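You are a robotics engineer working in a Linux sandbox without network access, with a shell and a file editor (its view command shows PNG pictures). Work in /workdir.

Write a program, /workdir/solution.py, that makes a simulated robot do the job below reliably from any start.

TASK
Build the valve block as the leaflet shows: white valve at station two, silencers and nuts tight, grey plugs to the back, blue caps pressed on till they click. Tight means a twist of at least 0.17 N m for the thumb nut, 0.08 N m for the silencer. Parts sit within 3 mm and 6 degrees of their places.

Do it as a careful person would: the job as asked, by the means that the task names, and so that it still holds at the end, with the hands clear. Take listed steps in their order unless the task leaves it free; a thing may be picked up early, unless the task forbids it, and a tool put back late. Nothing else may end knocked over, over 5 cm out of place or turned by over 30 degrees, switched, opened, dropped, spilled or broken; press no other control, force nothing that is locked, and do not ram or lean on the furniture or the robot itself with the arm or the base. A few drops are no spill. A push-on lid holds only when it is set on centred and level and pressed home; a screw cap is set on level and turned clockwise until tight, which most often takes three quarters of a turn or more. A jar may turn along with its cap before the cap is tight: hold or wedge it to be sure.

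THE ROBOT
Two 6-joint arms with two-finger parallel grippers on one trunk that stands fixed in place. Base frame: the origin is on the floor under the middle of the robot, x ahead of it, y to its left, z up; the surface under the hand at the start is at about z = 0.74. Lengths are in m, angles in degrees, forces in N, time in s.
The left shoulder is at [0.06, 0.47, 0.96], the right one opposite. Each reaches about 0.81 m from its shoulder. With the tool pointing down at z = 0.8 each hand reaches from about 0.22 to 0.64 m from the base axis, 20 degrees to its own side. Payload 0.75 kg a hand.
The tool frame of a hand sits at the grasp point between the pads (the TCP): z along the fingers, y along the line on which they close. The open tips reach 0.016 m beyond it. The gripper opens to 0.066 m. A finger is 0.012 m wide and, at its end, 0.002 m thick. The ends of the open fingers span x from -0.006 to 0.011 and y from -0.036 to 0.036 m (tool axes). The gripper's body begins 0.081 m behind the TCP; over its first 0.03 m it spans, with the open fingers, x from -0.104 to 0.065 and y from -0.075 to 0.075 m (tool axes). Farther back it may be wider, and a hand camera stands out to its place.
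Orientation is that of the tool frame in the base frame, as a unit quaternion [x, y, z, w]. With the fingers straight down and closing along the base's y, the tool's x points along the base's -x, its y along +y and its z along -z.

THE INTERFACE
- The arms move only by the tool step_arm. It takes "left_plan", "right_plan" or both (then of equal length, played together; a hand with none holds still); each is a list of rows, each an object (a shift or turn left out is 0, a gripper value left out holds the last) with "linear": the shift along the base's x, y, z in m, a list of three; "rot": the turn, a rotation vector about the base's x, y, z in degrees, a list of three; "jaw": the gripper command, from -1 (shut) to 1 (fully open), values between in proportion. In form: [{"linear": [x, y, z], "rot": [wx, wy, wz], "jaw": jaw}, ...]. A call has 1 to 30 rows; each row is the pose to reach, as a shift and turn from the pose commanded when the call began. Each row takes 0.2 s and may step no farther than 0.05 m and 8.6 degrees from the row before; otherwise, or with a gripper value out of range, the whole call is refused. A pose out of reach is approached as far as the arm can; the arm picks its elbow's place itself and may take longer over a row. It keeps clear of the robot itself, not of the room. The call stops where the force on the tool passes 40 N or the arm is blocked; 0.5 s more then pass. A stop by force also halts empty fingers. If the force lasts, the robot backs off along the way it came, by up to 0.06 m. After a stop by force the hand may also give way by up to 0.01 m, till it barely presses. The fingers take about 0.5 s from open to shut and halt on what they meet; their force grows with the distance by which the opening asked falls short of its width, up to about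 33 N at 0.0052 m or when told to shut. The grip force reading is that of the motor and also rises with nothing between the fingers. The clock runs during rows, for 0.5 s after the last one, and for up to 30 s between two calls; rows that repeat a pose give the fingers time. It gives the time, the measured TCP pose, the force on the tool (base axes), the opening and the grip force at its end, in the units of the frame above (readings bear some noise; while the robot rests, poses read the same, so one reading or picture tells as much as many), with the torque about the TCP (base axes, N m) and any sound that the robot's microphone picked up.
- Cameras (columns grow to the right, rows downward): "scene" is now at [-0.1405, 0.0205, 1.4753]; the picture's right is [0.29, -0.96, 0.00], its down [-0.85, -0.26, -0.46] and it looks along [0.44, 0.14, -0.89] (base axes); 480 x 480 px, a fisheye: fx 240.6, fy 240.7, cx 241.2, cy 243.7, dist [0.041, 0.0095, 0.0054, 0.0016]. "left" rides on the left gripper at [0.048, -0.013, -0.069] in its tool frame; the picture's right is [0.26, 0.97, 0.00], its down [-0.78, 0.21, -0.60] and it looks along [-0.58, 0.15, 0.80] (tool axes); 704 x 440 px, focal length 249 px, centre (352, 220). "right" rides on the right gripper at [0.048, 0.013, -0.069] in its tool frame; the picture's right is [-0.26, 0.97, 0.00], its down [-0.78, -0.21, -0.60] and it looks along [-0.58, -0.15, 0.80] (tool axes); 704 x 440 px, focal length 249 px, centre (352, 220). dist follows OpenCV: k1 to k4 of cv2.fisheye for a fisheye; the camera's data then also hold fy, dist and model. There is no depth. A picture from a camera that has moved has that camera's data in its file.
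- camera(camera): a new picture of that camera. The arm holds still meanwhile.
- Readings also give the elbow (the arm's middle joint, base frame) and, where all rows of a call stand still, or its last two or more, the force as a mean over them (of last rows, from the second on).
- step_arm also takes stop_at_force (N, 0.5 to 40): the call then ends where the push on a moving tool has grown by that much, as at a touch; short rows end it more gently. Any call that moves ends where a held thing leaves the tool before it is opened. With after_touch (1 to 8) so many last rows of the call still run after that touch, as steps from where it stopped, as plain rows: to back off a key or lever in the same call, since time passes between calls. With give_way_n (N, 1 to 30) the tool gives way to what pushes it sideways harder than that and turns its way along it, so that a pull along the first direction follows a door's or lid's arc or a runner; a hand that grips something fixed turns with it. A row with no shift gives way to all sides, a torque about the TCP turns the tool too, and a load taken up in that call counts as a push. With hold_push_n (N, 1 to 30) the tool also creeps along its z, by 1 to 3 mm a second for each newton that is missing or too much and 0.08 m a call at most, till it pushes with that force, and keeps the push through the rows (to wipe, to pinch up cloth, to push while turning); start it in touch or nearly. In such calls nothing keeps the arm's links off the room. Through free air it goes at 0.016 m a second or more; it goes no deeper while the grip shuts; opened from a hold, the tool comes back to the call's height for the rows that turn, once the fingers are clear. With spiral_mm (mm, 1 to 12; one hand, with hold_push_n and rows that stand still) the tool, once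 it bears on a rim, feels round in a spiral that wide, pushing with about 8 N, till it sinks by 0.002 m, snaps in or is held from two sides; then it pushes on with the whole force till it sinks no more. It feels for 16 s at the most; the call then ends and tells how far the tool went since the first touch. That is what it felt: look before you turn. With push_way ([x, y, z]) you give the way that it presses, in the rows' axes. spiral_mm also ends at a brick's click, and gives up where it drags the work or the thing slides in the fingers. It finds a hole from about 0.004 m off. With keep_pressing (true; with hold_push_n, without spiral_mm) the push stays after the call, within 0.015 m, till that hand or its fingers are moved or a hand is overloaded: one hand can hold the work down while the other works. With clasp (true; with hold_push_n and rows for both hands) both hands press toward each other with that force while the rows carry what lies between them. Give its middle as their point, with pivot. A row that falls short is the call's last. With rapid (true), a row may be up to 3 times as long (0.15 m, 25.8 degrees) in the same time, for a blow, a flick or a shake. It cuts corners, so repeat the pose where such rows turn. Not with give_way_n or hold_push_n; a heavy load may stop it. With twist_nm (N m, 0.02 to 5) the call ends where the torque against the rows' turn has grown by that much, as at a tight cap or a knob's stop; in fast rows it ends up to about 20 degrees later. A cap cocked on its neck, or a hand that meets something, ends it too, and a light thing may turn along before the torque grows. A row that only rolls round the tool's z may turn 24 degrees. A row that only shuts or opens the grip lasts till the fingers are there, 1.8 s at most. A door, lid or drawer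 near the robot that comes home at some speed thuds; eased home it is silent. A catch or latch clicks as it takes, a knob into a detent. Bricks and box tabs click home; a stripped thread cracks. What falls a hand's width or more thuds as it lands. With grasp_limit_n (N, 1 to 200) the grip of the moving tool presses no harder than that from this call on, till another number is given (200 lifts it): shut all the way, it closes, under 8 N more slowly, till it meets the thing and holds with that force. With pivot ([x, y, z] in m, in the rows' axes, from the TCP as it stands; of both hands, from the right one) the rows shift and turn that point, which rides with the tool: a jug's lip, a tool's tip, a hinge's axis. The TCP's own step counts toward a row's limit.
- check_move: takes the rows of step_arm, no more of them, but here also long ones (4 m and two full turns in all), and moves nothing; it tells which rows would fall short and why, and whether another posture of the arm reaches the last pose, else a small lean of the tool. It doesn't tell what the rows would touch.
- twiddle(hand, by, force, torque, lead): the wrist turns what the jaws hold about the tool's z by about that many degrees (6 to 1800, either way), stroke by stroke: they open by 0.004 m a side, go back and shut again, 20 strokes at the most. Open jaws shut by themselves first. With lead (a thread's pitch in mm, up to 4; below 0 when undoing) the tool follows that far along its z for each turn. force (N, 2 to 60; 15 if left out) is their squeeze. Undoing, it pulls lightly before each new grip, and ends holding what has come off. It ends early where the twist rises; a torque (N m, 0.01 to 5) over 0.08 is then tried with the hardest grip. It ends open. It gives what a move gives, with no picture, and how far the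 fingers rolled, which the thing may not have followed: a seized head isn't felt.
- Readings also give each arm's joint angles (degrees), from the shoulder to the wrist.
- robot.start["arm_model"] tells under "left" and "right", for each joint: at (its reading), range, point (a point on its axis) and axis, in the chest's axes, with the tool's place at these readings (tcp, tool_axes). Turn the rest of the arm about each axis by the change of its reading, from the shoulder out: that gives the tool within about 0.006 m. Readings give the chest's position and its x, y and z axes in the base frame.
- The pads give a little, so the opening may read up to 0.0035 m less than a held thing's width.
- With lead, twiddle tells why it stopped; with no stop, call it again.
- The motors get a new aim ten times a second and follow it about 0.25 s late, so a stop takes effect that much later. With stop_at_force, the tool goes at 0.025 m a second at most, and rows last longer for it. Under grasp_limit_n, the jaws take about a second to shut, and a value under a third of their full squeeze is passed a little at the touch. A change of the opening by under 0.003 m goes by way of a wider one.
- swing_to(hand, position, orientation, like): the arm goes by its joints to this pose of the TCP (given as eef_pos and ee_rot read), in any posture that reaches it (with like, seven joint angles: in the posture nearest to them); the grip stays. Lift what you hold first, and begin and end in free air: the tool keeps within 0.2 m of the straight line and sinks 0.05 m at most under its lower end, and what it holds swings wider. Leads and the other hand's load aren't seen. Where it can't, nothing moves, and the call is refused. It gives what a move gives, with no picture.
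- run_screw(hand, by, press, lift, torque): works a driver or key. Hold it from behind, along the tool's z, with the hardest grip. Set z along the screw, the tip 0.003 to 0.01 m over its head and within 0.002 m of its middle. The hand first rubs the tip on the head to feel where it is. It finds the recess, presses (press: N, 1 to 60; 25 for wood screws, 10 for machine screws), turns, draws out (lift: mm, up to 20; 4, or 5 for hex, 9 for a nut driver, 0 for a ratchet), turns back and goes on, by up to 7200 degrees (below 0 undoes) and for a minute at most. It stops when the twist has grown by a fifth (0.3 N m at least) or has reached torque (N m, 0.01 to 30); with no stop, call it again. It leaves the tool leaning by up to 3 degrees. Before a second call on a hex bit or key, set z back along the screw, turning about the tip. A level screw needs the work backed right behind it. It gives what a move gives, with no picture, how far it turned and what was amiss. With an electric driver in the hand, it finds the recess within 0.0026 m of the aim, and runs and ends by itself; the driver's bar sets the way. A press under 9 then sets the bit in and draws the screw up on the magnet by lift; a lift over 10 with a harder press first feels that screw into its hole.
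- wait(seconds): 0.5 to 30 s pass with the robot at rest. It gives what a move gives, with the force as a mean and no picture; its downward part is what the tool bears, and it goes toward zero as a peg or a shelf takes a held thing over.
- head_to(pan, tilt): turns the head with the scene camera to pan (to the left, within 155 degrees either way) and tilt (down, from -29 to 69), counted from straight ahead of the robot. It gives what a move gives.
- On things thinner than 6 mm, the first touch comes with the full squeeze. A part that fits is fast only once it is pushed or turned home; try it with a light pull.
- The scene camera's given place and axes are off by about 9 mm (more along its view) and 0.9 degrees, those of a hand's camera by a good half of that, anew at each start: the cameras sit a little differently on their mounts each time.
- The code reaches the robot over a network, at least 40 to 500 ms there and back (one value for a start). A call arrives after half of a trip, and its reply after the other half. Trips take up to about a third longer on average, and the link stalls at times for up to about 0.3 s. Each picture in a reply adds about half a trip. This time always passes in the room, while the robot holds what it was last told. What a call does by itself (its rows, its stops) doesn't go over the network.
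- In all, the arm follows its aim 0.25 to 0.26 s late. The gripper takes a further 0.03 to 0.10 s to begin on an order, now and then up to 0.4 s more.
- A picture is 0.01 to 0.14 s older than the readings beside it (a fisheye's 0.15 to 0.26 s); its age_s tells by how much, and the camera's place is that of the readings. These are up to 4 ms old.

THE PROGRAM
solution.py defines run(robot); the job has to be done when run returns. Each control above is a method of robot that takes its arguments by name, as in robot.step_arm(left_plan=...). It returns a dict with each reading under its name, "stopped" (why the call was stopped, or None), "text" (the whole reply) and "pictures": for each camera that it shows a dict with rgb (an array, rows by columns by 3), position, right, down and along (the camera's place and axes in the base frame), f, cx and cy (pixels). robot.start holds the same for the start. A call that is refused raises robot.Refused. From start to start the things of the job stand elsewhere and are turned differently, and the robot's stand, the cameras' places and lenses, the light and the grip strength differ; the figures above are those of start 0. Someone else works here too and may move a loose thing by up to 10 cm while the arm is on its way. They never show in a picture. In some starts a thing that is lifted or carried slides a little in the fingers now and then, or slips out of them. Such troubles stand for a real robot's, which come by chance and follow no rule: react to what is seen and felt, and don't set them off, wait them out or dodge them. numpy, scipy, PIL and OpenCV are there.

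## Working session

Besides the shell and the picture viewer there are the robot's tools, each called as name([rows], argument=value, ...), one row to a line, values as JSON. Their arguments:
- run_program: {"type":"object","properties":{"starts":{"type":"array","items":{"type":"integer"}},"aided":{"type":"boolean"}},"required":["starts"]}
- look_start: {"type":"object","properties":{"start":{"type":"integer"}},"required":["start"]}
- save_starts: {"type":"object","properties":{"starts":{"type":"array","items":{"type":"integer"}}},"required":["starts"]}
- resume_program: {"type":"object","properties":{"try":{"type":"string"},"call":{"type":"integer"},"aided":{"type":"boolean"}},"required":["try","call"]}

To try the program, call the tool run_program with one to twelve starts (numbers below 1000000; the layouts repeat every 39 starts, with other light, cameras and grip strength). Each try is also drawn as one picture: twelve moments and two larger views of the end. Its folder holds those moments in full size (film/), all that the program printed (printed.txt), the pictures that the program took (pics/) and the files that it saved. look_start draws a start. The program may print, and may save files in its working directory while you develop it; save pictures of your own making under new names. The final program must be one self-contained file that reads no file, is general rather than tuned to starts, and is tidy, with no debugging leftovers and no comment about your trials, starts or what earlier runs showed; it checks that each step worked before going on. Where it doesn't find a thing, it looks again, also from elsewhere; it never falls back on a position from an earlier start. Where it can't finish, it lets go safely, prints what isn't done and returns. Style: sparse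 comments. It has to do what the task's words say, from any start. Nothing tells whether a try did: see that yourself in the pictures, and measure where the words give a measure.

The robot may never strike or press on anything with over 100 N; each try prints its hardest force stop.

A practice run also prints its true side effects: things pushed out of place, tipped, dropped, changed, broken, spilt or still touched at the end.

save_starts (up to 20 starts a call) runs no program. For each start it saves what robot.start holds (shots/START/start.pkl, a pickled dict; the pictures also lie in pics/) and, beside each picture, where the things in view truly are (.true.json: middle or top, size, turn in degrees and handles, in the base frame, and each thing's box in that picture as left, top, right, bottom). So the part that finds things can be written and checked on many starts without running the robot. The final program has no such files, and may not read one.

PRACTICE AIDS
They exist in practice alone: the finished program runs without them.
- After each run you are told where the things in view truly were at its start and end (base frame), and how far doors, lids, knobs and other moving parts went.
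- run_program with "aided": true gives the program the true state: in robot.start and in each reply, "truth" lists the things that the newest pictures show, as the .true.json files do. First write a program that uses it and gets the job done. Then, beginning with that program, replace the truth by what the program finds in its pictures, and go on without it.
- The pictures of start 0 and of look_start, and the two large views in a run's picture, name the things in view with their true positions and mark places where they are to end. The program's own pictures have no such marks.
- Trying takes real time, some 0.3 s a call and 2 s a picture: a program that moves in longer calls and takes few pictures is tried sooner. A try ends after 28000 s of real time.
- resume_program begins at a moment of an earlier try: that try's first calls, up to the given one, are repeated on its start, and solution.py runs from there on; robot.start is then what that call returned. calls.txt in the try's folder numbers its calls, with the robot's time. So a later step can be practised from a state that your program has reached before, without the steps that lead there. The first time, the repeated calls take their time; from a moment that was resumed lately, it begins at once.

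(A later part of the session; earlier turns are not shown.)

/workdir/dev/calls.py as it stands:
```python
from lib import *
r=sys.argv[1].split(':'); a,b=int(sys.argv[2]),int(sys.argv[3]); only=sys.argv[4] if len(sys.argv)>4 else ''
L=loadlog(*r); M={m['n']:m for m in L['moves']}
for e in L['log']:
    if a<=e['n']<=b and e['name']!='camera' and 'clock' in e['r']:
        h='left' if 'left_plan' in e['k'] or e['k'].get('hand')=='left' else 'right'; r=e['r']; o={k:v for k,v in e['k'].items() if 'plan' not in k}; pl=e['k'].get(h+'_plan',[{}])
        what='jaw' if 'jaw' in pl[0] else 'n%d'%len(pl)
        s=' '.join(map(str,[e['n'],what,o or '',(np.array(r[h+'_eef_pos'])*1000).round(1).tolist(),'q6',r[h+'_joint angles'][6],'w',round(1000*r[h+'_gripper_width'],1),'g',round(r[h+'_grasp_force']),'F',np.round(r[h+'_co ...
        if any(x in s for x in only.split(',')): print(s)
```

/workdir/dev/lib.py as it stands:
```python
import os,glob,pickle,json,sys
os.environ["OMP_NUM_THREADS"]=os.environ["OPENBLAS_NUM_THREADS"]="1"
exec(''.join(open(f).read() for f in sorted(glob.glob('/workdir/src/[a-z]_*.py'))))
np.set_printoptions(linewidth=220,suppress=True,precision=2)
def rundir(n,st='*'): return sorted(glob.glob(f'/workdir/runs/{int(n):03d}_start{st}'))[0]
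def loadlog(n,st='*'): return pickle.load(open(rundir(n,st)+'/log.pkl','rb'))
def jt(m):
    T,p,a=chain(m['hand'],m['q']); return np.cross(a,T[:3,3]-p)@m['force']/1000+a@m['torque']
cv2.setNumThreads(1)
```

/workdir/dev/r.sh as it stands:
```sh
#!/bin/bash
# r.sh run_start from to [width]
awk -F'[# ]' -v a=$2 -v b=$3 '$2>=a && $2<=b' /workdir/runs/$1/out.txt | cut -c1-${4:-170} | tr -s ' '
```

```bash
cd /workdir/dev && grep -n -E 'coil|DOUBT' ../runs/048_start132/out.txt | cut -c1-170 | tail -30
```

```text
198:#1026 MOVE coil left w 22 [294. 290. 740. -57.   0.] lean 0 -> seat -60.0 lean 0 [-44.  39.  74.  -1.  66. -40.]
203:#1057   SITS coil 0.77 [ 0.4  0.4 -0.4  0.5  0.4] truth [-59.3  11.5  64.    0.    0. ]
205:#1057 MOVE coil left w 22 [425. 241. 739.  98.   0.] lean 0 -> seat -20.0 lean 0 [-48.  44.  65.  -1.  70. 136.]
208:#1071 DROP coil [423.  71. 892.]
211:#1083   found coil 0.62 [511.   7. 750. -33.  90.]
213:#1083 MOVE coil left w 37 [337. 120. 740. 157.   0.] lean 8 -> seat -20.0 lean 8 [-49.  52.  51.   4.  82.  44.]
218:#1112   SITS coil 0.71 [ 0.2 -0.1 -0.5 -0.3  0.1] truth [-19.3  12.2  64.    0.    0. ]
220:#1112 MOVE coil left w 22 [620.  78. 740.  44.   0.] lean 30 -> [425. 293. 740. 120.   0.] lean 30 [ -40.   28.  120.   55.   34. -114.]
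223:#1127 DROP coil [566. 140. 804.]
226:#1139   found coil 0.64 [ 560.  126.  763. -125.   90.]
228:#1139 MOVE coil left w 22 [ 560.  126.  763. -125.   90.] lean 15 -> [420. 364. 764. 180.  90.] lean 15 [-11.  24. 118. -25.  37. 102.]
231:#1160 MOVE coil left w 22 [ 420.  365.  764. -180.   90.] lean 52 -> seat 20.0 lean 38 [-62.  40.  83.  45.  47.  93.]
238:#1197   SITS coil 0.57 [ 0.1  0.1  0.3 -0.6  0. ] truth [ 20.7  22.9  64.  180.  180. ]
240:#1197 MOVE coil right w 37 [511.   7. 750. -33.  90.] lean 52 -> [ 315. -247.  740.  120.    0.] lean 37 [ 19.  29. 124.  52.  49.  33.]
243:#1223 MOVE coil right w 22 [ 313. -247.  740.  120.    0.] lean 8 -> seat 60.0 lean 8 [  55.   53.   49.   -7.   74. -125.]
246:#1236 DROP coil [422.  -9. 892.]
249:#1253   found coil 0.64 [615. -65. 749.  25.  90.]
251:#1253 MOVE coil right w 37 [615. -65. 749.  25.  90.] lean 52 -> seat 60.0 lean 37 [42. 40. 82. 44. 39. 99.]
258:#1291   SITS coil 0.73 [-0.1  0.1 -0.5  0.6  0.1] truth [60.7 11.6 64.   0.   0. ]
315:#1458   SITS coil 0.72 [-0.   0.1 -0.2 -1.5  0.2] truth [-20.3  12.1  64.    0.    0. ]
316:#1458   SITS coil 0.85 [-0.3  0.3 -0.1  5.1  0.1] truth [-60.7  11.5  64.    6.    0. ]
323:#1458   SITS coil 0.61 [ 0.4 -0.1  0.  -1.5  0.4] truth [ 19.7  22.8  64.  180.  180. ]
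324:#1458   SITS coil 0.64 [ 0.1  0.1 -0.  -1.3  0.1] truth [59.7 12.5 64.   0.   0. ]
326:#1460   SITS coil 0.7 [0.2 0.2 0.1 4.1 0.2] truth [-60.7  11.5  64.    6.    0. ]
329:#1460 DOUBTFUL []
```

```bash
cd /workdir/dev && sed -n 196,330p ../runs/048_start132/out.txt | cut -c1-150 | grep -v -E 'CK|locate True'
```

```text
#1026   SITS nut 0.75 [ 0.1 -0.  -0.1 -0.   0.1] truth [-97.7 -16.7  78.   35.    0. ]
#1026 MOVE coil left w 22 [294. 290. 740. -57.   0.] lean 0 -> seat -60.0 lean 0 [-44.  39.  74.  -1.  66. -40.]
#1036   picked True 0.9 w 20.9 [ 0.   0.   1.6  0.  -0.3  0. ]
#1039   at [-0.1  1.1 51.  -0.5  0.5] truth [ 0.7 -0.5 52.   0.   1. ] F [ 1. -3.  4.]
#1052   at [ 0.8  0.6 -0.7  0.8  0.4] truth [ 0.7 -0.5  0.   0.   0. ] F [ 3. -2. 16.]
#1057   SITS coil 0.77 [ 0.4  0.4 -0.4  0.5  0.4] truth [-59.3  11.5  64.    0.    0. ]
#1057 MOVE coil left w 22 [425. 241. 739.  98.   0.] lean 0 -> seat -20.0 lean 0 [-48.  44.  65.  -1.  70. 136.]
#1067   picked True 0.75 w 20.9 [-0.6  0.  -1.  -0.1 -0.3  0. ]
#1071 DROP coil [423.  71. 892.]
#1071 TROUBLE dropped
#1083   found coil 0.62 [511.   7. 750. -33.  90.]
#1083 SITE [413.8  51.2 740.  -90.8   0. ]
#1083 MOVE coil left w 37 [337. 120. 740. 157.   0.] lean 8 -> seat -20.0 lean 8 [-49.  52.  51.   4.  82.  44.]
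#1092   picked True 0.63 w 36.1 [-0.   0.   1.1 -0.   0.2 -0. ]
#1095   at [-1.9 -1.4 49.  -0.3  0.9] truth [-2.3 -1.9 50.   0.   1. ] F [-6.  7.  0.]
#1107   at [ 0.6  0.3 -1.2  0.2  0.9] truth [-0.2  0.1  0.   1.   1. ] F [ 1. -3. 14.]
#1112   SITS coil 0.71 [ 0.2 -0.1 -0.5 -0.3  0.1] truth [-19.3  12.2  64.    0.    0. ]
#1112 MOVE coil left w 22 [620.  78. 740.  44.   0.] lean 30 -> [425. 293. 740. 120.   0.] lean 30 [ -40.   28.  120.   55.   34. -114.]
#1124   picked True 0.76 w 20.9 [ 0.3 -0.   2.2 -0.1  0.6 -0. ]
#1127 DROP coil [566. 140. 804.]
#1127 TROUBLE dropped
#1139   found coil 0.64 [ 560.  126.  763. -125.   90.]
#1139 SITE [413.8  51.2 740.  -90.8   0. ]
#1139 MOVE coil left w 22 [ 560.  126.  763. -125.   90.] lean 15 -> [420. 364. 764. 180.  90.] lean 15 [-11.  24. 118. -25.  37. 102.]
#1148   picked True 0.93 w 20.9 [-0.4  0.   1.7 -0.2  0.1  0. ]
#1160 MOVE coil left w 22 [ 420.  365.  764. -180.   90.] lean 52 -> seat 20.0 lean 38 [-62.  40.  83.  45.  47.  93.]
#1170   picked True 0.44 w 20.9 [ 1.1  0.  -0.1 -0.1 -1.  -0. ]
#1174   at [-0.5  0.5 49.6  0.1  0.1] truth [ -0.3  10.8  49.  180.  180. ] F [ 0. -1.  2.]
#1182   home 8 [ -0.5  -0.5 -14.6  -0.1  -0.1  -0.1] [ 0.8 -0.8 -3.8 -0.4 -0.5  0.1]
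#1192   held 0.49 [ 0.2 -0.1 -0.4 -0.   0.9 -0.1]
#1192   at [0.9 0.6 0.8 0.1 1.3] truth [  1.7  11.9  -1.  180.  178. ] F [-4.  2. 10.]
#1197   SITS coil 0.57 [ 0.1  0.1  0.3 -0.6  0. ] truth [ 20.7  22.9  64.  180.  180. ]
#1197 MOVE coil right w 37 [511.   7. 750. -33.  90.] lean 52 -> [ 315. -247.  740.  120.    0.] lean 37 [ 19.  29. 124.  52.  49.  33.]
#1209   picked True 0.61 w 36.3 [-0.3 -0.  -0.4 -0.4 -1.2 -0. ]
#1223 MOVE coil right w 22 [ 313. -247.  740.  120.    0.] lean 8 -> seat 60.0 lean 8 [  55.   53.   49.   -7.   74. -125.]
#1233   picked True 0.73 w 20.9 [-0.8  0.  -1.6 -0.2 -0.4  0. ]
#1236 DROP coil [422.  -9. 892.]
#1236 TROUBLE dropped
#1253   found coil 0.64 [615. -65. 749.  25.  90.]
#1253 SITE [413.6  51.3 740.  -90.8   0. ]
#1253 MOVE coil right w 37 [615. -65. 749.  25.  90.] lean 52 -> seat 60.0 lean 37 [42. 40. 82. 44. 39. 99.]
#1263   picked True 0.62 w 36.3 [ 0.4  0.  -0.9  0.5  1.   0. ]
#1266   held 0.76 [ 2.5 -0.2  0.7 -0.8  1.6 -0.4]
#1266   at [-2.7  0.2 52.5  0.1  1.5] truth [-2.3  0.5 52.   0.   1. ] F [2. 1. 3.]
#1277   home 11 [ -0.2  -2.7 -17.5  -1.3   0.7  -0.1] [ 0.4  1.2 -2.9  0.5  0.  -0. ]
#1286   at [-1.3  0.   2.1 -0.   2. ] truth [-1.3 -0.5  1.   0.   2. ] F [-4. -5.  7.]
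#1291   SITS coil 0.73 [-0.1  0.1 -0.5  0.6  0.1] truth [60.7 11.6 64.   0.   0. ]
#1291 MOVE cap left w 18 [294.  35. 739.  -0.   0.] lean 0 -> seat -60.0 lean 0 [-44.  38.  73.  -1.  69. -10.]
#1304   picked True 0.86 w 16.9 [ 0.1 -0.  -1.7 -0.1  0.1 -0. ]
#1307   at [ -0.1   0.4  23.1 119.7   0.2] truth [  0.8   0.   23.  131.    1. ] F [ 2. -3.  5.]
#1314   home 7 [ -0.4  -0.1 -16.1  -0.2  -0.1   0. ] [ 0.2 -0.3 -3.2 -0.3 -0.4 -0. ]
#1316    >> step_arm ['heard: snap']
#1318   held 0.9 [ 0.8 -0.1  0.9 -0.   1.3 -0. ]
#1318   at [  0.6   0.1   1.  119.7   1.1] truth [  0.8   0.    0.  131.    1. ] F [ 5. -4. 15.]
#1324   SITS cap 0.74 [ 0.3 -0.2  0.7  0.   0.1] truth [-59.2  12.   92.  131.    0. ]
#1324 MOVE cap left w 18 [290. -20. 740.  60.   0.] lean 0 -> seat -20.0 lean 0 [-47.  44.  61.  -1.  74. -14.]
#1333   picked True 0.84 w 16.9 [ 0.3  0.  -0.1 -0.2  0.3  0. ]
#1336   at [   1.    -0.4   23.3 -179.9    0.3] truth [   1.8   -1.3   24.  -174.     0. ] F [ 1. -2.  4.]
#1341    >> step_arm ['heard: snap']
#1343   at [   0.4    0.4    0.3 -179.9    1. ] truth [  -0.2   -0.4    0.  -173.     0. ] F [ 5. -6. 13.]
#1349   SITS cap 0.76 [ 0.1 -0.3  0.6 -0.   0.1] truth [ -20.2   11.6   92.  -173.     0. ]
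#1349 MOVE cap left w 18 [501. 319. 740.  30.   0.] lean 8 -> seat 20.0 lean 8 [-50.  45.  60.  -2.  67.  15.]
#1359   picked True 0.86 w 16.7 [ 1.5  0.   0.  -0.   0.6  0. ]
#1361    >> step_arm ['heard: thud']
#1362 DROP cap [479. 120. 889.]
#1362 TROUBLE dropped
#1374   found cap 0.95 [527. 189. 751. 143. 180.]
#1374 SITE [413.2  51.1 740.  -90.9   0. ]
#1374 MOVE cap left w 18 [290. 186. 740.  -0.   0.] lean 7 -> seat 20.0 lean 8 [-50.  45.  60.  -2.  67.  15.]
#1384   picked True 0.85 w 16.9 [-0.7  0.   0.5  0.   0.3 -0. ]
#1387   at [ -0.4   1.   23.7 120.5   0.3] truth [ -1.2   0.3  24.  -32.    0. ] F [ 2. -3.  4.]
#1394    >> step_arm ['heard: snap']
#1396   held 0.91 [ 0.1 -0.1 -0.3  0.   1.6 -0. ]
#1396   at [  1.7   0.5   0.6 120.6   1.2] truth [  1.8   0.4   0.  -32.    1. ] F [ 4. -4. 16.]
#1402   SITS cap 0.72 [ 0.  -0.2  0.7 -0.   0. ] truth [ 19.8  12.3  92.  -32.    0. ]
#1402 MOVE cap left w 18 [527. 189. 751. 143. 180.] lean 38 -> [480. 386. 749.   0.  90.] lean 52 [ 11.  45. 101. -60.  65. 145.]
#1412   picked True 0.42 w 16.7 [ 0.3  0.   0.5 -0.1 -0.3 -0. ]
#1415   held 0.74 [-0.2  0.1 -1.3 -0.  -0.4 -0. ]
#1425 MOVE cap left w 18 [479. 386. 749.   0.  90.] lean 52 -> seat 60.0 lean 37 [-64.  45.  70.  41.  54.  99.]
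#1436   picked True 0.62 w 16.9 [ 0.  -0.  -0.1 -0.1 -0.7 -0. ]
#1440   at [  -0.3    1.    21.6 -179.9    0.4] truth [ -0.2   1.   19.  113.    0. ] F [ 1. -3.  3.]
#1448    >> step_arm ['heard: snap']
#1450   at [  1.1   0.4   3.  179.8   0.4] truth [  0.8   0.1   0.  113.    1. ] F [-4.  0. 11.]
#1456   SITS cap 0.81 [-0.2 -0.4  0.2 -0.   0.1] truth [ 59.8  12.   92.  113.    0. ]
#1458   SITS seal 0.87 [ 0.1  0.7 -0.3 -0.1  0.3] truth [-1. -0. 30.  0.  0.]
#1458   SITS bar 0.92 [-0.   0.   0.1 -0.3  0.8] truth [ -0.7 -16.   68.    0.    0. ]
#1458   SITS valve 0.83 [-0.  -0.4 -0.2  0.1  0.6] truth [-60.  -0.  34.   1.   0.]
#1458   SITS silencer 0.9 [-0.1 -0.2 -0.1  0.   0.6] truth None
#1458   SITS cap 0.76 [-0.1 -0.1  0.4 -0.   0.1] truth [ -20.2   11.6   92.  -173.     0. ]
#1458   SITS cap 0.69 [-0.1 -0.2  0.5  0.   0.1] truth [ 19.8  12.3  92.  -32.    0. ]
#1458   SITS cap 0.77 [ 0.1 -0.   0.5 -0.   0.1] truth [-60.2  12.   92.  131.    0. ]
#1458   SITS coil 0.72 [-0.   0.1 -0.2 -1.5  0.2] truth [-20.3  12.1  64.    0.    0. ]
#1458   SITS coil 0.85 [-0.3  0.3 -0.1  5.1  0.1] truth [-60.7  11.5  64.    6.    0. ]
#1458   SITS nut 0.86 [ 0.   0.1 -0.7  0.   0.2] truth [-98.7 -16.7  78.   35.    0. ]
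#1458   SITS silencer 0.0 None truth None
#1458   SITS valve 0.77 [ 0.   0.2  0.2 -0.9  0.4] truth [60.  0. 34.  0.  0.]
#1458   SITS white valve 0.82 [-0.   0.   0.3 -0.3  0.7] truth [-20.   -0.3  34.    0.    0. ]
#1458   SITS valve 0.81 [ 0.3  0.1  0.3 -1.   0.5] truth [20.   0.3 34.   0.   0. ]
#1458   SITS nut 0.0 None truth [-98.7 -16.7  78.   35.    0. ]
#1458   SITS coil 0.61 [ 0.4 -0.1  0.  -1.5  0.4] truth [ 19.7  22.8  64.  180.  180. ]
#1458   SITS coil 0.64 [ 0.1  0.1 -0.  -1.3  0.1] truth [59.7 12.5 64.   0.   0. ]
#1458   SITS cap 0.78 [-0.1 -0.1  0.5 -0.   0. ] truth [ 59.8  12.   92.  113.    0. ]
#1460   SITS coil 0.7 [0.2 0.2 0.1 4.1 0.2] truth [-60.7  11.5  64.    6.    0. ]
#1460   SITS silencer 0.82 [-0.  -0.  -0.2  0.   0.2] truth None
#1460   SITS nut 0.73 [-0.3  0.3 -0.4 -0.   0.5] truth [-98.7 -16.7  78.   35.    0. ]
#1460 DOUBTFUL []
```

```bash
cd /workdir/src && cat d_parts.py
```

```text
# ---------------------------------------------------------------- the parts

STATIONS = (-60, -20, 20, 60)
PORTS = ((-134, 8), (134, 8))
STUDS = ((-98, -16), (98, -16))
DECK, STEM_Y = 30, 12


def manifold_shape():
    s = Shape(4.0).box((-157.8, 157.8), (-49.8, 49.8), (0, 6), "grey", sides=0)
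    s.box((-149.8, 149.8), (-29.8, 29.8), (6, DECK), "grey")
    s.solid(list(itertools.product((-73, 73), (-46, -30), (9, 19))))
    s.spacing = 1.5
    for x in STATIONS:
        for y in (-10, 0, 10):
            s.hole((x, y, DECK), 2.5)
        for y in (-20, 20):
            s.barrel((x, y), 2.4, (DECK, 39.3), None, 0.3, 0.3, 0.3)
    for port, stud in zip(PORTS, STUDS):
        s.hole((*port, DECK), 4.9)
        s.barrel(stud, 6.8, (DECK, 69), None, 0.2, 0.2, 0.2).barrel(stud, 2.8, (69, 90.6), None)
    return s


def silencer_shape():
    s = Shape(1.5).barrel((0, 0), 4.7, (0, 7), "brass", top=0).barrel((0, 0), 9, (7, 12), "brass", 0.1, 0.1, 0.1)
    return s.barrel((0, 0), 8.05, (12, 36), "brass").hole((0, 0, 38), 6.5, 0)


def seal_shape():
    s = Shape(3.0).box((-76, 76), (-28, 28), (0, 4), "red", sides=0)
    s.spacing = 1.5
    for x, y in itertools.product(STATIONS, range(-20, 21, 10)):
        s.hole((x, y, 4), 2.55, 0)
    return s


def valve_shape(colour):
    s = Shape().box((-10.9, 10.9), (-27.8, 27.8), (0, 9.7), None, top=0.6)
    s.box((-10.85, 10.85), (-27.7, 27.7), (9.7, 31.1), colour, foot=0)
    s.box((-10.6, 10.6), (-27.6, -3), (31.8, 34.5), colour, sides=0, foot=0.2)
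    s.spacing = 1.3
    return s.barrel((0, STEM_Y), 4.4, (32, 63.4), None, sides=0.5, foot=0.2).hole((0, STEM_Y, 65), 3.5, 0, 0.5)


def bar_shape():
    s = Shape(3.0).box((-107.9, 107.9), (-7.9, 7.9), (0, 10), "grey")
    s.spacing = 1.0
    return s.hole((-98, 0, 10), 3.45, 0).hole((98, 0, 10), 3.45, 0)


def nut_shape():
    s = Shape(1.5).barrel((0, 0), 11.65, (4.5, 12.6), None, 0.3, 0.6, 0.3).hole((0, 0, 14), 10.7, 0)
    s.barrel((0, 0), 7, (0, 3.6), None, 0, 0.3, 2).hole((0, 0, 3.6), 10.7, 0, 0.5, -UP)
    for z, face in ((14, UP), (0, -UP)):
        s.paint(np.vstack([r * s.spokes(r) + z * UP for r in (5.5, 8.5)]), face, 330, "grey")
    s.paint(11.7 * s.spokes(6) + 8 * UP, s.spokes(6), 60, "grey")
    s.spacing = 0.7
    return s.hole((0, 0, 14), 3.15).hole((0, 0, 0), 3.5, face=-UP).solid(lattice((-7, 7), (-7, 7), (3, 14)))


def coil_shape():
    s = Shape().box((-11, 11), (-13, 13), (0, 27.8), "black").box((-8, 8), (13, 24.2), (9.2, 23.8), "grey")
    s.spacing = 1.2
    s.hole((0, 0, 27.8), 4.85).hole((0, 0, 0), 4.85, face=-UP)
    return s.barrel((0, 19.1), 2.2, (23.8, 25.5), None, 0.5, 0, 0)


def cap_shape():
    s = Shape(1.5).barrel((0, 0), 8.9, (0.5, 11.2), "blue", top=0.5).hole((0, 0, 12), 8.35, 0)
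    s.paint(np.array([[0, 0, 12.0]]), UP, 100, "blue")
    return s.hole((0, 0, 0), 4.5, 0, 2, -UP)


def holder_shape():
    s = Shape(3.0).box((-45, 45), (-20, 20), (0, 14), "slate")
    s.spacing = 1.5
    return s.hole((-22, 0, 14), 6.2).hole((22, 0, 14), 6.2)


def rest_shape():
    s = Shape(4.0).box((-95, 95), (-62, 62), (0, 3), "grey", sides=0, foot=0)
    for x in (-50, 50):
        s.box((x - 4, x + 4), (-60, 60), (3, 15), None, sides=0)
    return s


def leaflet_shape():
    s = Shape(8.0)
    for low in range(0, 264, 22):
        s.solid([(x, side * (97 - 0.36 * z), z) for x in (-210, 210) for side in (-1, 1) for z in (low, low + 22)])
    sheet, face = [(-210, -2, 264), (-210, -97, 0), (210, -97, 0), (210, -2, 264)], unit((0, -1, 0.36))
    for a, b in zip(sheet, sheet[1:]):
        s.line(a, b, face, face)
    return s


SHAPES = {"manifold": manifold_shape(), "silencer": silencer_shape(), "seal": seal_shape(),
          "valve": valve_shape("teal"), "white valve": valve_shape("white"), "bar": bar_shape(),
          "nut": nut_shape(), "coil": coil_shape(), "cap": cap_shape(),
          "holder": holder_shape(), "rest": rest_shape(), "leaflet": leaflet_shape()}


class Kind:
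    """A kind of thing: its colour, the turn after which it looks the same, and how it can lie."""

    def __init__(self, name, colour, period, turns=(), levels=(0,)):
        self.colour, self.period, self.levels = colour, period, levels
        shape = SHAPES[name]
        self.rests = [tr(*-apply(R, shape.middle)[:2], -apply(R, shape.points)[:, 2].min()) @ R for R in turns]
        self.rests.insert(0, tr(*-shape.middle[:2]))


SIDES = [ry(90), ry(-90), rx(90), rx(-90)]
KINDS = {row[0]: Kind(*row) for row in (
    ("seal", "red", 180, [], (0, 15)), ("rest", "grey", 180), ("bar", "grey", 180), ("valve", "teal", 360, SIDES),
    ("white valve", "white", 360, SIDES), ("silencer", "brass", 0, [rx(92), rx(180)]), ("holder", "slate", 180),
    ("cap", "blue", 0, [rx(90), rx(180)]), ("coil", "black", 360, SIDES + [rx(180)]), ("nut", "grey", 0, [rx(90), rx(180)]))}
# Where a part is pinched: a frame between the pads, which close along its y, the width there and a cost.
PINCHES = {"silencer": [(tr(z=27), 16, 0)], "bar": [(tr(z=5), 16, 0)], "nut": [(tr(z=7), 24, 0)],
           "seal": [(tr(x, 0, 0.5 - abs(a) / 2) @ rx(a), 56, 2 * abs(a) + abs(x) / 4) for x in (0, 28, -28) for a in (0, 3, -3, 10, -10)],
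           "valve": [(tr(0, -4, 24) @ rz(90), 22, 0), (tr(z=22), 56, 2)], "cap": [(tr(z=6), 18, 0)],
           "coil": [(tr(z=16) @ rz(90), 22, 0), (tr(0, 5.5, 16), 37, 2)]}
# How far over its seat a part meets its pin, stud or port, and how low it must sink to be on it.
ENTRIES = {"silencer": (7, 5.7), "seal": (10, 6), "valve": (6, 3.5), "bar": (22, 4.5), "nut": (12, 9),
           "coil": (35, 11), "cap": (7, 6)}
PINCHES["white valve"], ENTRIES["white valve"] = PINCHES["valve"], ENTRIES["valve"]
LONG = ("seal", "bar")
# Where a threaded part is gripped for its last turn, and the twist then read, with the wrist's friction.
TWISTS = {"silencer": (24, 0.17), "nut": (-5, 0.3)}

# The leaflet's steps: each part and its seat in the manifold's frame.
STEPS = ([("silencer", tr(*xy, 23)) for xy in PORTS]
         + [("seal", tr(z=DECK))]
         + [("white valve" if x == STATIONS[1] else "valve", tr(x, 0, 34)) for x in STATIONS]
         + [("bar", tr(0, -16, 69))]
         + [("nut", tr(*xy, 79)) for xy in STUDS]
         + [("coil", tr(x, STEM_Y, 64)) for x in STATIONS]
         + [("cap", tr(x, STEM_Y, 92)) for x in STATIONS])
COUNTS = collections.Counter([kind for kind, _ in STEPS] + ["rest", "holder"])


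def headings(kind, rest, step):
    """Yaws at about that step, without those that look alike."""
    period = KINDS[kind].period if abs(rest[2, 2]) > 0.9 else 360
    return np.linspace(0, period, max(1, round(period / step)), endpoint=False)


class Thing:
    def __init__(self, kind, T, score=0.0):
        self.kind, self.shape, self.T, self.score = kind, SHAPES[kind], T, score
        self.seat, self.handled = None, 0

    def middle(self):
        return apply(self.T, self.shape.middle)
```

```bash
cd /workdir/dev && for s in 138 140 146; do echo == $s; grep -E 'DROP|found|TROUBLE|>>|no way' ../runs/048_start$s/out.txt | grep -v 'TROUBLE dropped' | cut -c1-140 | head -24; done
```

```text
== 138
#342    >> step_arm ['stopped in row 6 (right hand): the force on the tool passed its limit at 46 N (the readings are from after the stop)']
#342 TROUBLE the hand met something
#399    >> step_arm ['heard: thud']
#400    >> step_arm ['heard: thud, thud']
#400 DROP silencer [295.  70. 805.]
#444   found silencer 0.34 [ 328. -179.  780.  -13.  153.]
#472   no way silencer
#472   no way silencer
#472   no way silencer
#472   no way silencer
#472   no way silencer
#472   no way silencer
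#472 TROUBLE there is no way to handle a part
#519   found silencer 0.42 [ 333. -128.  782.   98.  127.]
#534 DROP silencer [440. -51. 837.]
#549   found silencer 0.48 [ 458. -112.  755.   79.  106.]
#692 TROUBLE the silencer isn't where it was
#897 TROUBLE a silencer wasn't found
#995 TROUBLE a silencer wasn't found
#1093 TROUBLE a silencer wasn't found
#1191 TROUBLE a silencer wasn't found
#1289 TROUBLE a silencer wasn't found
#1387 TROUBLE a silencer wasn't found
#1485 TROUBLE a silencer wasn't found
== 140
#78 DROP cap [429. 110. 800.]
#95   found cap 0.79 [395.  52. 752. -10. 180.]
#366 DROP silencer [ 334. -121.  803.]
#378   found silencer 0.56 [ 336. -134.  750.  -60.   91.]
#638   no way valve
#638   no way valve
#650    >> step_arm ['heard: thud']
#651 DROP valve [533.  72. 922.]
#669   found valve 0.57 [ 494.  131.  751. -121.   91.]
#1044    >> step_arm ['heard: thud']
#1045 DROP coil [438.   1. 881.]
#1062   found coil 0.49 [674.   7. 749. 180.  90.]
#1094   no way coil
#1094   no way coil
#1094   no way coil
#1152   no way coil
#1152   no way coil
#1152   no way coil
#1152 TROUBLE there is no way to handle a part
#1162   found coil 0.61 [672.   8. 750. -43.  90.]
#1162   no way coil
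#1162   no way coil
#1162   no way coil
#1162 TROUBLE there is no way to handle a part
== 146
#55 DROP silencer [ 372. -226.  898.]
#67   found silencer 0.58 [ 380. -219.  749.  152.   93.]
#342 DROP silencer [ 369. -263.  838.]
#354   found silencer 0.58 [ 361. -271.  750. -169.   92.]
#525 DROP silencer [362. 117. 837.]
#543   found silencer 0.59 [353. 114. 748.  -5.  92.]
#580 DROP silencer [314. 143. 787.]
#595   found silencer 0.61 [334. 163. 750. -28.  92.]
#880    >> step_arm ['heard: thud']
#881 DROP valve [583. 230. 894.]
#899   found valve 0.53 [ 550.  246.  750. -168.   90.]
#971    >> step_arm ['stopped in row 8 (right hand): the held thing left the tool']
#972 DROP bar [ 521. -385.  879.]
#990   found bar 0.82 [ 486. -405.  740.  102.    0.]
#1176 DROP nut [403.  44. 876.]
#1193   found nut 0.74 [397.  45. 770.   3.   0.]
#1193   no way nut
#1193   no way nut
#1193   no way nut
#1193 TROUBLE there is no way to handle a part
#1207   found nut 0.73 [ 397.   45.  770. -101.    0.]
#1207   no way nut
#1207   no way nut
#1207   no way nut
```

```bash
cd /workdir/dev && for s in 148 152 145 150; do echo == $s; grep -E 'DROP|found|TROUBLE|>>' ../runs/048_start$s/out.txt | grep -v -E 'TROUBLE dropped|heard: snap' | cut -c1-110 | head -40 | uniq -f1; done
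```

```text
== 148
#174 DROP silencer [ 339. -204.  838.]
#186   found silencer 0.54 [ 327. -206.  748.  162.   93.]
#391    >> step_arm ['stopped in row 5 (left hand): the held thing left the tool']
#391 TROUBLE the white valve wasn't lifted
#409   found white valve 0.68 [ 470.  253.  739. -123.    0.]
#488    >> step_arm ['heard: thud']
#489 DROP valve [653. 175. 919.]
#507   found valve 0.71 [656. 173. 738.  69.   0.]
#521    >> step_arm ['heard: thud']
#522 DROP valve [568.  54. 913.]
#541   found valve 0.53 [ 597.  156.  751. -159.   90.]
#574    >> step_arm ['heard: thud', 'stopped in row 19 (left hand): the held thing left the tool']
#574 TROUBLE the arm was stopped on its way
#707   found valve 0.48 [517.  47. 783.  36. 140.]
#835 DROP bar [ 440. -341.  885.]
#853   found bar 0.84 [ 437. -343.  755.   90.    0.]
#865 DROP bar [394. -11. 866.]
#883   found bar 0.78 [395. -13. 808. -94.   0.]
#1037    >> step_arm ['heard: thud']
#1038 DROP nut [ 369. -169.  877.]
#1050   found nut 0.59 [ 366. -181.  740.   46.    0.]
#1063    >> step_arm ['heard: thud']
#1064 DROP nut [ 372. -171.  880.]
#1076   found nut 0.38 [ 464. -148.  754.  -36.   90.]
#1087 TROUBLE the nut wasn't lifted
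#1099   found nut 0.42 [ 461. -151.  764.  -46.  150.]
#1127 TROUBLE the nut isn't where it was
#1137   found nut 0.4 [ 461. -153.  757.    0.  179.]
#1247 TROUBLE the nut isn't where it was
#1257   found nut 0.38 [ 464. -158.  757.    0.  179.]
#1457 TROUBLE the nut isn't where it was
#1467   found nut 0.38 [ 466. -168.  758.    0.  179.]
#1492 TROUBLE the nut isn't where it was
#1502   found nut 0.54 [ 642. -162.  818.   74.  142.]
#1502 TROUBLE there is no way to handle a part
#1512   found nut 0.44 [ 611. -184.  774.  106.   55.]
#1515 TROUBLE the nut isn't where it was
#1515 TROUBLE too many attempts have failed
== 152
#42   found white valve 0.45 [614.  50. 740. -60.   0.]
#55 DROP cap [320. -38. 783.]
#67   found cap 0.71 [326. -45. 740. 179.   0.]
#410    >> step_arm ['heard: thud']
#411 DROP white valve [534.  26. 860.]
#429   found white valve 0.51 [563.  51. 744.  11.  29.]
#896 TROUBLE the coil isn't where it was
#908   found coil 0.47 [404. -16. 740. 152.   0.]
#959 DROP coil [379. 153. 820.]
#973   found coil 0.64 [378. 202. 740. -88.   0.]
#1127    >> step_arm ['heard: thud']
#1128    >> step_arm ['heard: thud, thud']
#1128 DROP cap [298. -74. 887.]
#1247    >> step_arm ['heard: thud']
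#1248 DROP cap [392. -63. 890.]
#1260   found cap 0.88 [377.  29. 752.   0. 180.]
#1291   found cap 0.35 [ 437. -163.  852.  -82.  115.]
#1294 TROUBLE the cap isn't where it was
#1440 DROP cap [423. 178. 787.]
#1454   found cap 0.62 [ 408.  123.  751. -101.   90.]
#1702 TROUBLE a cap wasn't found
#2470 TROUBLE too many attempts have failed
== 145
#79 DROP cap [586. 450. 781.]
#91   found cap 0.65 [625. 470. 750.   0. 180.]
#279 DROP silencer [383. -98. 851.]
#294   found silencer 0.6 [ 377. -138.  749.   33.   90.]
#406 DROP seal [429.  36. 809.]
#451   found seal 0.36 [411.  42. 781. -88.   0.]
#534 DROP white valve [565. 224. 903.]
#548   found white valve 0.71 [574. 223. 740. -96.   0.]
#588 DROP valve [418.  22. 829.]
#602   found valve 0.49 [429.  21. 774. -89.   0.]
#1008    >> step_arm ['heard: thud']
#1009 DROP coil [431.  20. 892.]
#1021   found coil 0.68 [568.  -7. 740. 101.   2.]
#1100 DROP coil [399. -73. 894.]
#1116   found coil 0.57 [511. -14. 750.  57.  90.]
#1188    >> step_arm ['heard: thud']
#1189 DROP cap [409.  89. 881.]
#1231   found cap 0.45 [328.  96. 765.  78. 112.]
#1346 TROUBLE the cap isn't where it was
#1545 TROUBLE a cap wasn't found
#2217 TROUBLE too many attempts have failed
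== 150
#57 TROUBLE the cap isn't where it was
#67   found cap 0.77 [386. 181. 740.  -0.   0.]
#126 DROP cap [304.  68. 794.]
#138   found cap 0.82 [341. 115. 740. -64.   0.]
#397    >> step_arm ['heard: thud']
#398 DROP seal [ 530. -107.  874.]
#414   found seal 0.84 [ 545. -164.  749.  -87.    6.]
#453    >> step_arm ['stopped in row 4 (left hand): the held thing left the tool']
#453 TROUBLE the arm was stopped on its way
#465   found valve 0.62 [571. 340. 738. 173.   0.]
#660 DROP bar [ 491. -257.  879.]
#677   found bar 0.75 [ 489. -261.  755.   93.    0.]
#692 DROP bar [ 486. -259.  853.]
#711   found bar 0.72 [ 486. -262.  755.   94.    0.]
#721 TROUBLE the bar wasn't lifted
#738   found bar 0.75 [ 448. -264.  740.  -90.    0.]
#812 DROP nut [292.  -7. 784.]
#829   found nut 0.66 [289. -12. 740.  -0.   1.]
#947    >> step_arm ['heard: thud']
#947 DROP nut [411. -40. 879.]
#996   found nut 0.34 [ 500. -221.  775. -177.   92.]
#999 TROUBLE there is no way to handle a part
#1123   found nut 0.33 [ 428.  -34.  778. -130.   72.]
#1123 TROUBLE there is no way to handle a part
#1155   found nut 0.42 [ 469. -208.  752.   92.   90.]
#1158 TROUBLE the nut isn't where it was
#1191   found nut 0.4 [ 469. -202.  752.   91.   90.]
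#1194 TROUBLE the nut isn't where it was
#1227   found nut 0.41 [ 469. -203.  752.   92.   90.]
#1230 TROUBLE the nut isn't where it was
#1346   found nut 0.33 [428. -35. 776. -95.  72.]
#1346 TROUBLE there is no way to handle a part
#1378   found nut 0.41 [ 469. -202.  752.   92.   90.]
#1381 TROUBLE the nut isn't where it was
#1426   found nut 0.37 [ 540. -218.  767. -180.   90.]
#1429 TROUBLE the nut isn't where it was
#1429 TROUBLE too many attempts have failed
```

```bash
cd /workdir/runs && for f in 04[0-8]_start*/out.txt 03*_start*/out.txt; do awk -v f=$f '/MOVE/{m=$3" "$4} /held thing left/{pend=f" "$1" "m; next} /DROP/{pend=""} {if(pend!=""){print pend, "|", $2,$3,$4,$5,$6; pend=""}}' $f; done | sed 's/\/out.txt//' | cut -c1-100
```

```text
041_start24 #200 silencer left | TROUBLE the arm was stopped
041_start24 #558 valve right | TROUBLE the arm was stopped
041_start24 #639 valve right | TROUBLE the arm was stopped
041_start24 #1117 coil right | TROUBLE the arm was stopped
041_start25 #928 nut left | TROUBLE the arm was stopped
041_start25 #957 nut left | TROUBLE the nut wasn't lifted
041_start25 #978 nut left | TROUBLE the nut wasn't lifted
041_start25 #995 nut left | TROUBLE the nut wasn't lifted
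041_start25 #1013 nut left | TROUBLE the nut wasn't lifted
041_start25 #1036 nut left | TROUBLE the nut wasn't lifted
041_start25 #1053 nut left | TROUBLE the nut wasn't lifted
041_start25 #1071 nut left | TROUBLE the nut wasn't lifted
041_start25 #1088 nut left | TROUBLE the nut wasn't lifted
041_start33 #76 coil left | TROUBLE the arm was stopped
041_start33 #906 coil left | TROUBLE the arm was stopped
042_start53 #144 coil left | TROUBLE the coil wasn't lifted
043_start37 #448 seal right | TROUBLE the arm was stopped
043_start37 #1019 coil left | TROUBLE the coil wasn't lifted
043_start47 #264 seal right | TROUBLE the arm was stopped
043_start53 #660 seal right | TROUBLE the arm was stopped
043_start55 #408 valve left | TROUBLE the arm was stopped
043_start56 #870 nut right | home 16 [ -3.4 -2.8
045_start118 #614 nut left | TROUBLE the nut doesn't sit
045_start119 #479 nut left | TROUBLE the nut doesn't sit
045_start124 #443 seal right | TROUBLE the arm was stopped
045_start127 #908 coil right | TROUBLE the arm was stopped
048_start132 #443 white valve | TROUBLE the arm was stopped
048_start148 #391 white valve | TROUBLE the white valve wasn't
048_start148 #574 valve left | TROUBLE the arm was stopped
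048_start150 #453 valve left | TROUBLE the arm was stopped
048_start155 #130 nut right | manifold left q 0.73 seen
048_start155 #1102 coil left | TROUBLE the coil wasn't lifted
031_start0 #56 white valve | TROUBLE the white valve wasn't
031_start0 #909 bar right | TROUBLE the arm was stopped
031_start8 #682 nut left | manifold left q 0.6 seen
031_start8 #694 nut left | manifold left q 0.59 seen
031_start8 #783 nut left | TROUBLE the nut wasn't lifted
033_start8 #600  | manifold left q 0.67 seen
038_start14 #167 nut right | manifold left q 0.74 seen
038_start8 #726 nut right | TROUBLE the arm was stopped
```

```bash
cd /workdir/dev && ./r.sh 048_start138 300 400 160; python calls.py 048:138 334 344 | cut -c1-200
```

```text
#322 home 20 [-0.6 1.4 -8.9 0.7 0.2 -0.1] [-1.3 2.1 -8.7 1. 0. -0.1]
#327 picked False 0.53 w 27.9 
#327 MOVE silencer right w 16 [ 351. -162. 749. -92. 92.] lean 6 -> [330. -68. 749. 180. 92.] lean 5 [ 57. 43. 84. 3. 49. -35.]
#332 locate True 0.59 [ 5.4 -1.1 5.7 0. -6.8 0. ]
#342 >> step_arm ['stopped in row 6 (right hand): the force on the tool passed its limit at 46 N (the readings are from after the stop)']
#342 TROUBLE the hand met something
#347 SITE [419.9 90.2 740. -89. 0. ]
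#347 MOVE silencer right w 16 [ 340. -126. 748. -77. 92.] lean 2 -> [330. -68. 749. 180. 92.] lean 2 [ 59. 47. 76. -2. 60. -30.]
#352 locate True 0.62 [12.5 2.5 -5.9 0.1 -8.8 0. ]
#366 home 13 [ 11.5 -4.4 -53.9 0.9 -0.2 -8.8] [ 1.6 0.7 -3.8 0.3 0.2 -0.4]
#372 picked True 0.47 w 15.0 [ 1.1 -0. 1. 0.1 0.1 0. ]
#375 held 0.47 [ 0.2 0.1 0.4 -0. 0. -0.1]
#385 MOVE silencer left w 16 [ 331. -67. 749. -180. 92.] lean 47 -> [340. 90. 740. 150. 0.] lean 45 [-69. 59. 60. 34. 93. 45.]
#390 locate True 0.75 [ 0.4 0.2 -1.9 -0.1 -0.5 -0. ]
#397 picked True 0.75 w 14.7 [-0.2 -0. 1. 0.2 1.2 -0. ]
#399 >> step_arm ['heard: thud']
#400 >> step_arm ['heard: thud, thud']
#400 DROP silencer [295. 70. 805.]
#400 CK drop 835 cpu 168 mb 286
#400 TROUBLE dropped
334 n6  [316.9 -163.7 773.2] q6 -126.4 w 39.3 g 0 F [2 1 14] Tz 0.03 
335 n2  [316.2 -159.6 772.7] q6 -126.4 w 39.6 g 0 F [-1 0 22] Tz 0.09 
336 n7  [316.1 -163.4 773.1] q6 -126.3 w 39.0 g 0 F [0 0 18] Tz 0.07 
337 n6  [316.5 -165.1 772.7] q6 -126.3 w 39.0 g 0 F [0 -1 22] Tz -0.01 
338 n6  [317.6 -163.7 772.5] q6 -126.6 w 38.4 g 0 F [-1 -2 29] Tz 0.01 
339 n6  [316.4 -164.4 772.4] q6 -126.9 w 38.7 g 0 F [-1 -2 31] Tz 0.03 
341 n6  [315.8 -163.2 772.2] q6 -126.3 w 38.1 g 0 F [-2 -3 37] Tz 0.03 
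342 n6  [315.1 -164.8 772.2] q6 -126.5 w 40.8 g 0 F [-2 -3 6] Tz 0.03 ght hand): the force on the to
343 jaw  [293.2 616.0 1000.0] q6 -33.4 w 36.0 g 0 F [-1 0 0] Tz -0.03 
344 n25  [291.6 -620.6 994.8] q6 -31.6 w 37.8 g 0 F [6 -4 1] Tz 0.06 
```

```bash
cd /workdir/dev && ./r.sh 048_start148 1076 1200 130; ./r.sh 048_start145 1189 1290 130;  ./r.sh 048_start138 534 620 130
```

```text
#1076 found nut 0.38 [ 464. -148. 754. -36. 90.]
#1076 SITE [410. -14. 740. -94.2 0. ]
#1076 MOVE nut right w 24 [ 464. -148. 754. -36. 90.] lean 7 -> [ 376. -234. 752. -120. 90.] lean 8 [ 34. 29. 110. 11. 4
#1079 locate True 0.51 [ 1. -3.6 -0.2 -0. -5.6 -0. ]
#1086 picked True 0.37 w 22.6 [-1.2 0. -0.4 -0.3 0.1 0. ]
#1087 TROUBLE the nut wasn't lifted
#1099 found nut 0.42 [ 461. -151. 764. -46. 150.]
#1099 SITE [409.7 -13.9 740. -94.1 0. ]
#1099 MOVE nut right w 24 [ 461. -151. 764. -46. 150.] lean 7 -> [ 350. -310. 754. 120. 180.] lean 22 [ 35. 32. 110. -10. 
#1102 locate True 0.38 [-0.6 -1. -0.4 -0.1 -0.2 -0. ]
#1108 picked False 0.23 w 35.5 
#1108 MOVE nut right w 24 [ 461. -150. 764. -46. 150.] lean 7 -> [ 350. -310. 754. 120. 180.] lean 22 [ 35. 32. 110. -10. 
#1111 locate True 0.42 [-0.2 -0.2 -0. -0. -0.1 -0. ]
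#1117 picked False 0.23 w 35.5 
#1117 MOVE nut right w 24 [ 461. -149. 764. -46. 150.] lean 7 -> [ 350. -310. 754. 120. 180.] lean 22 [ 35. 32. 110. -10. 
#1120 locate False 0.4 [-0.2 -0. 1.3 1.6 2.5 -0. ]
#1120 picked False 0.32 w 65.5 
#1120 MOVE nut right w 24 [ 461. -150. 763. -44. 150.] lean 13 -> [ 350. -310. 754. 120. 180.] lean 22 [ 40. 29. 116. -21. 
#1124 locate False 0.62 [ 0.4 2.8 14.4 24.2 146.5 -91.6]
#1124 picked False 0.34 w 65.5 
#1124 MOVE nut right w 24 [ 457. -159. 752. 139. 90.] lean 0 -> [ 376. -234. 752. -120. 90.] lean 0 [ 38. 28. 113. 1
#1127 TROUBLE the nut isn't where it was
#1137 found nut 0.4 [ 461. -153. 757. 0. 179.]
#1137 SITE [409.9 -13.9 740. -94.1 0. ]
#1137 MOVE nut right w 24 [ 461. -153. 757. 0. 179.] lean 37 -> [ 350. -303. 752. 0. 90.] lean 52 [ 49. 46. 99. -31. 
#1140 locate True 0.51 [-0.3 -1.1 4.3 0.1 -0. 0. ]
#1162 home 21 [ 0.8 31.3 -55.7 0.6 -0.1 -0.1] [-1.3 1.3 -6.9 0.8 0.6 0.4]
#1176 home 13 [-1.8 1.7 -6.8 0.9 0.6 0.4] [-1.6 0.8 -6.6 0.2 0. 0.7]
#1190 home 13 [-2.3 0.1 -6.6 0.2 0. 0.8] [-1.7 0.4 -6.8 0.9 0.8 0.6]
#1195 picked False 0.38 w 36.3 
#1195 MOVE nut right w 24 [ 460. -152. 753. 0. 179.] lean 8 -> [ 370. -230. 754. 30. 180.] lean 8 [ 38. 32. 106. 2. 5
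#1198 locate True 0.36 [ 6.3 10.2 -2.4 -0. -0. -0. ]
#1189 DROP cap [409. 89. 881.]
#1189 CK drop 2226 cpu 431 mb 274
#1189 TROUBLE dropped
#1231 found cap 0.45 [328. 96. 765. 78. 112.]
#1231 SITE [417.5 42.2 740. -87.5 0. ]
#1231 MOVE cap left w 18 [521. 430. 740. 60. 0.] lean 0 -> seat -60.0 lean 0 [-48. 38. 73. 3. 65. 10.]
#1235 locate True 0.74 [ 2. 0.8 0.1 -0. -0.1 -0. ]
#1243 home 7 [ 2.2 0.4 -59.4 0.3 -0.6 0.4] [-0.8 -0.4 -0.6 0.4 0.3 -0.2]
#1245 picked True 0.8 w 17.0 [ 0.7 -0. -1.2 -0.2 0.3 -0. ]
#1248 held 0.85 [ 0. -0.1 0.3 -0. 1.1 -0. ]
#1248 at [ 0.2 0.9 22.2 89.7 1.1] truth [ 1.4 1.1 22. 111. 0. ] F [ 1. -3. 4.]
#1254 at [ 0.1 1.1 1.3 89.9 0.4] truth [ 0.4 1.1 1. 112. 1. ] F [-1. 1. 6.]
#1255 >> step_arm ['heard: snap']
#1261 SITS cap 0.71 [-0.1 0.8 3.5 0. 0.3] truth [-59.6 12.1 92. 112. 0. ]
#1261 CK 2400 cpu 477 mb 276
#1261 MOVE cap left w 18 [320. 110. 740. -0. 0.] lean 0 -> seat -20.0 lean 0 [-51. 45. 60. 3. 71. 7.]
#1264 locate True 0.74 [ 2.9 -2. 0.3 -0. -0. -0. ]
#1271 picked True 0.79 w 17.0 [-0.9 -0. -0.6 -0.2 0.1 0. ]
#1274 at [-0.4 1.3 23.3 89.7 1.2] truth [ 0.5 1.7 23. 2. 0. ] F [ 0. -0. 3.]
#1282 home 8 [ -1.3 -0.4 -16.3 -1.2 -0.2 0. ] [ 0.1 -0.1 -3.8 -0.3 0. -0. ]
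#1284 >> step_arm ['heard: snap']
#1287 held 0.83 [ 0. -0. -0. 0. 1.1 -0. ]
#1287 at [ 1. 0.6 0.5 89.7 0.8] truth [1.4 0.7 0. 2. 0. ] F [ 2. -3. 16.]
#534 DROP silencer [440. -51. 837.]
#534 CK drop 1250 cpu 587 mb 286
#534 TROUBLE dropped
#549 found silencer 0.48 [ 458. -112. 755. 79. 106.]
#549 SITE [419.3 90.6 740. -89. 0. ]
#549 MOVE silencer right w 16 [ 458. -112. 755. 79. 106.] lean 10 -> [330. -68. 749. 180. 92.] lean 5 [ 57. 43. 84. 3. 4
#552 locate True 0.65 [-0.5 -0.3 -0.3 0.2 1.4 -0. ]
#559 picked True 0.57 w 15.0 [-1. -0. -0.4 -0.1 0.7 -0. ]
#570 MOVE silencer left w 16 [329. -66. 749. 180. 92.] lean 47 -> [340. 90. 740. 150. 0.] lean 45 [-68. 59. 60. 34. 93. 4
#575 locate True 0.76 [-1.5 -1. -2.6 -0.2 -1.1 -0. ]
#582 picked True 0.71 w 15.0 [ 0.5 0. -0.1 -0. 1.3 0. ]
#585 held 0.7 [-0.2 -0. -0.6 -0.2 -1.5 -0.2]
#595 MOVE silencer left w 16 [340. 91. 740. 150. 0.] lean 0 -> seat -134.0 lean 0 [-34. 30. 98. 0. 52. -4.]
#598 locate True 0.78 [-1.5 -0. -1.8 -0.1 0. 0. ]
#605 picked True 0.55 w 15.0 [-1.3 -0. -1.2 -0.2 -0.2 -0. ]
#609 at [-0.7 -2.4 23.2 66.9 0.8] truth [ -0.9 -0.6 24. -113. 1. ] F [ 0. -1. 3.]
#616 held 0.68 [-0.5 0.2 -1.4 -0.2 0. -0.1]
#616 at [ 0.3 -0.6 3.3 67. 1. ] truth [ 0.1 0.3 4. -112. 0. ] F [-3. 2. 16.]
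```

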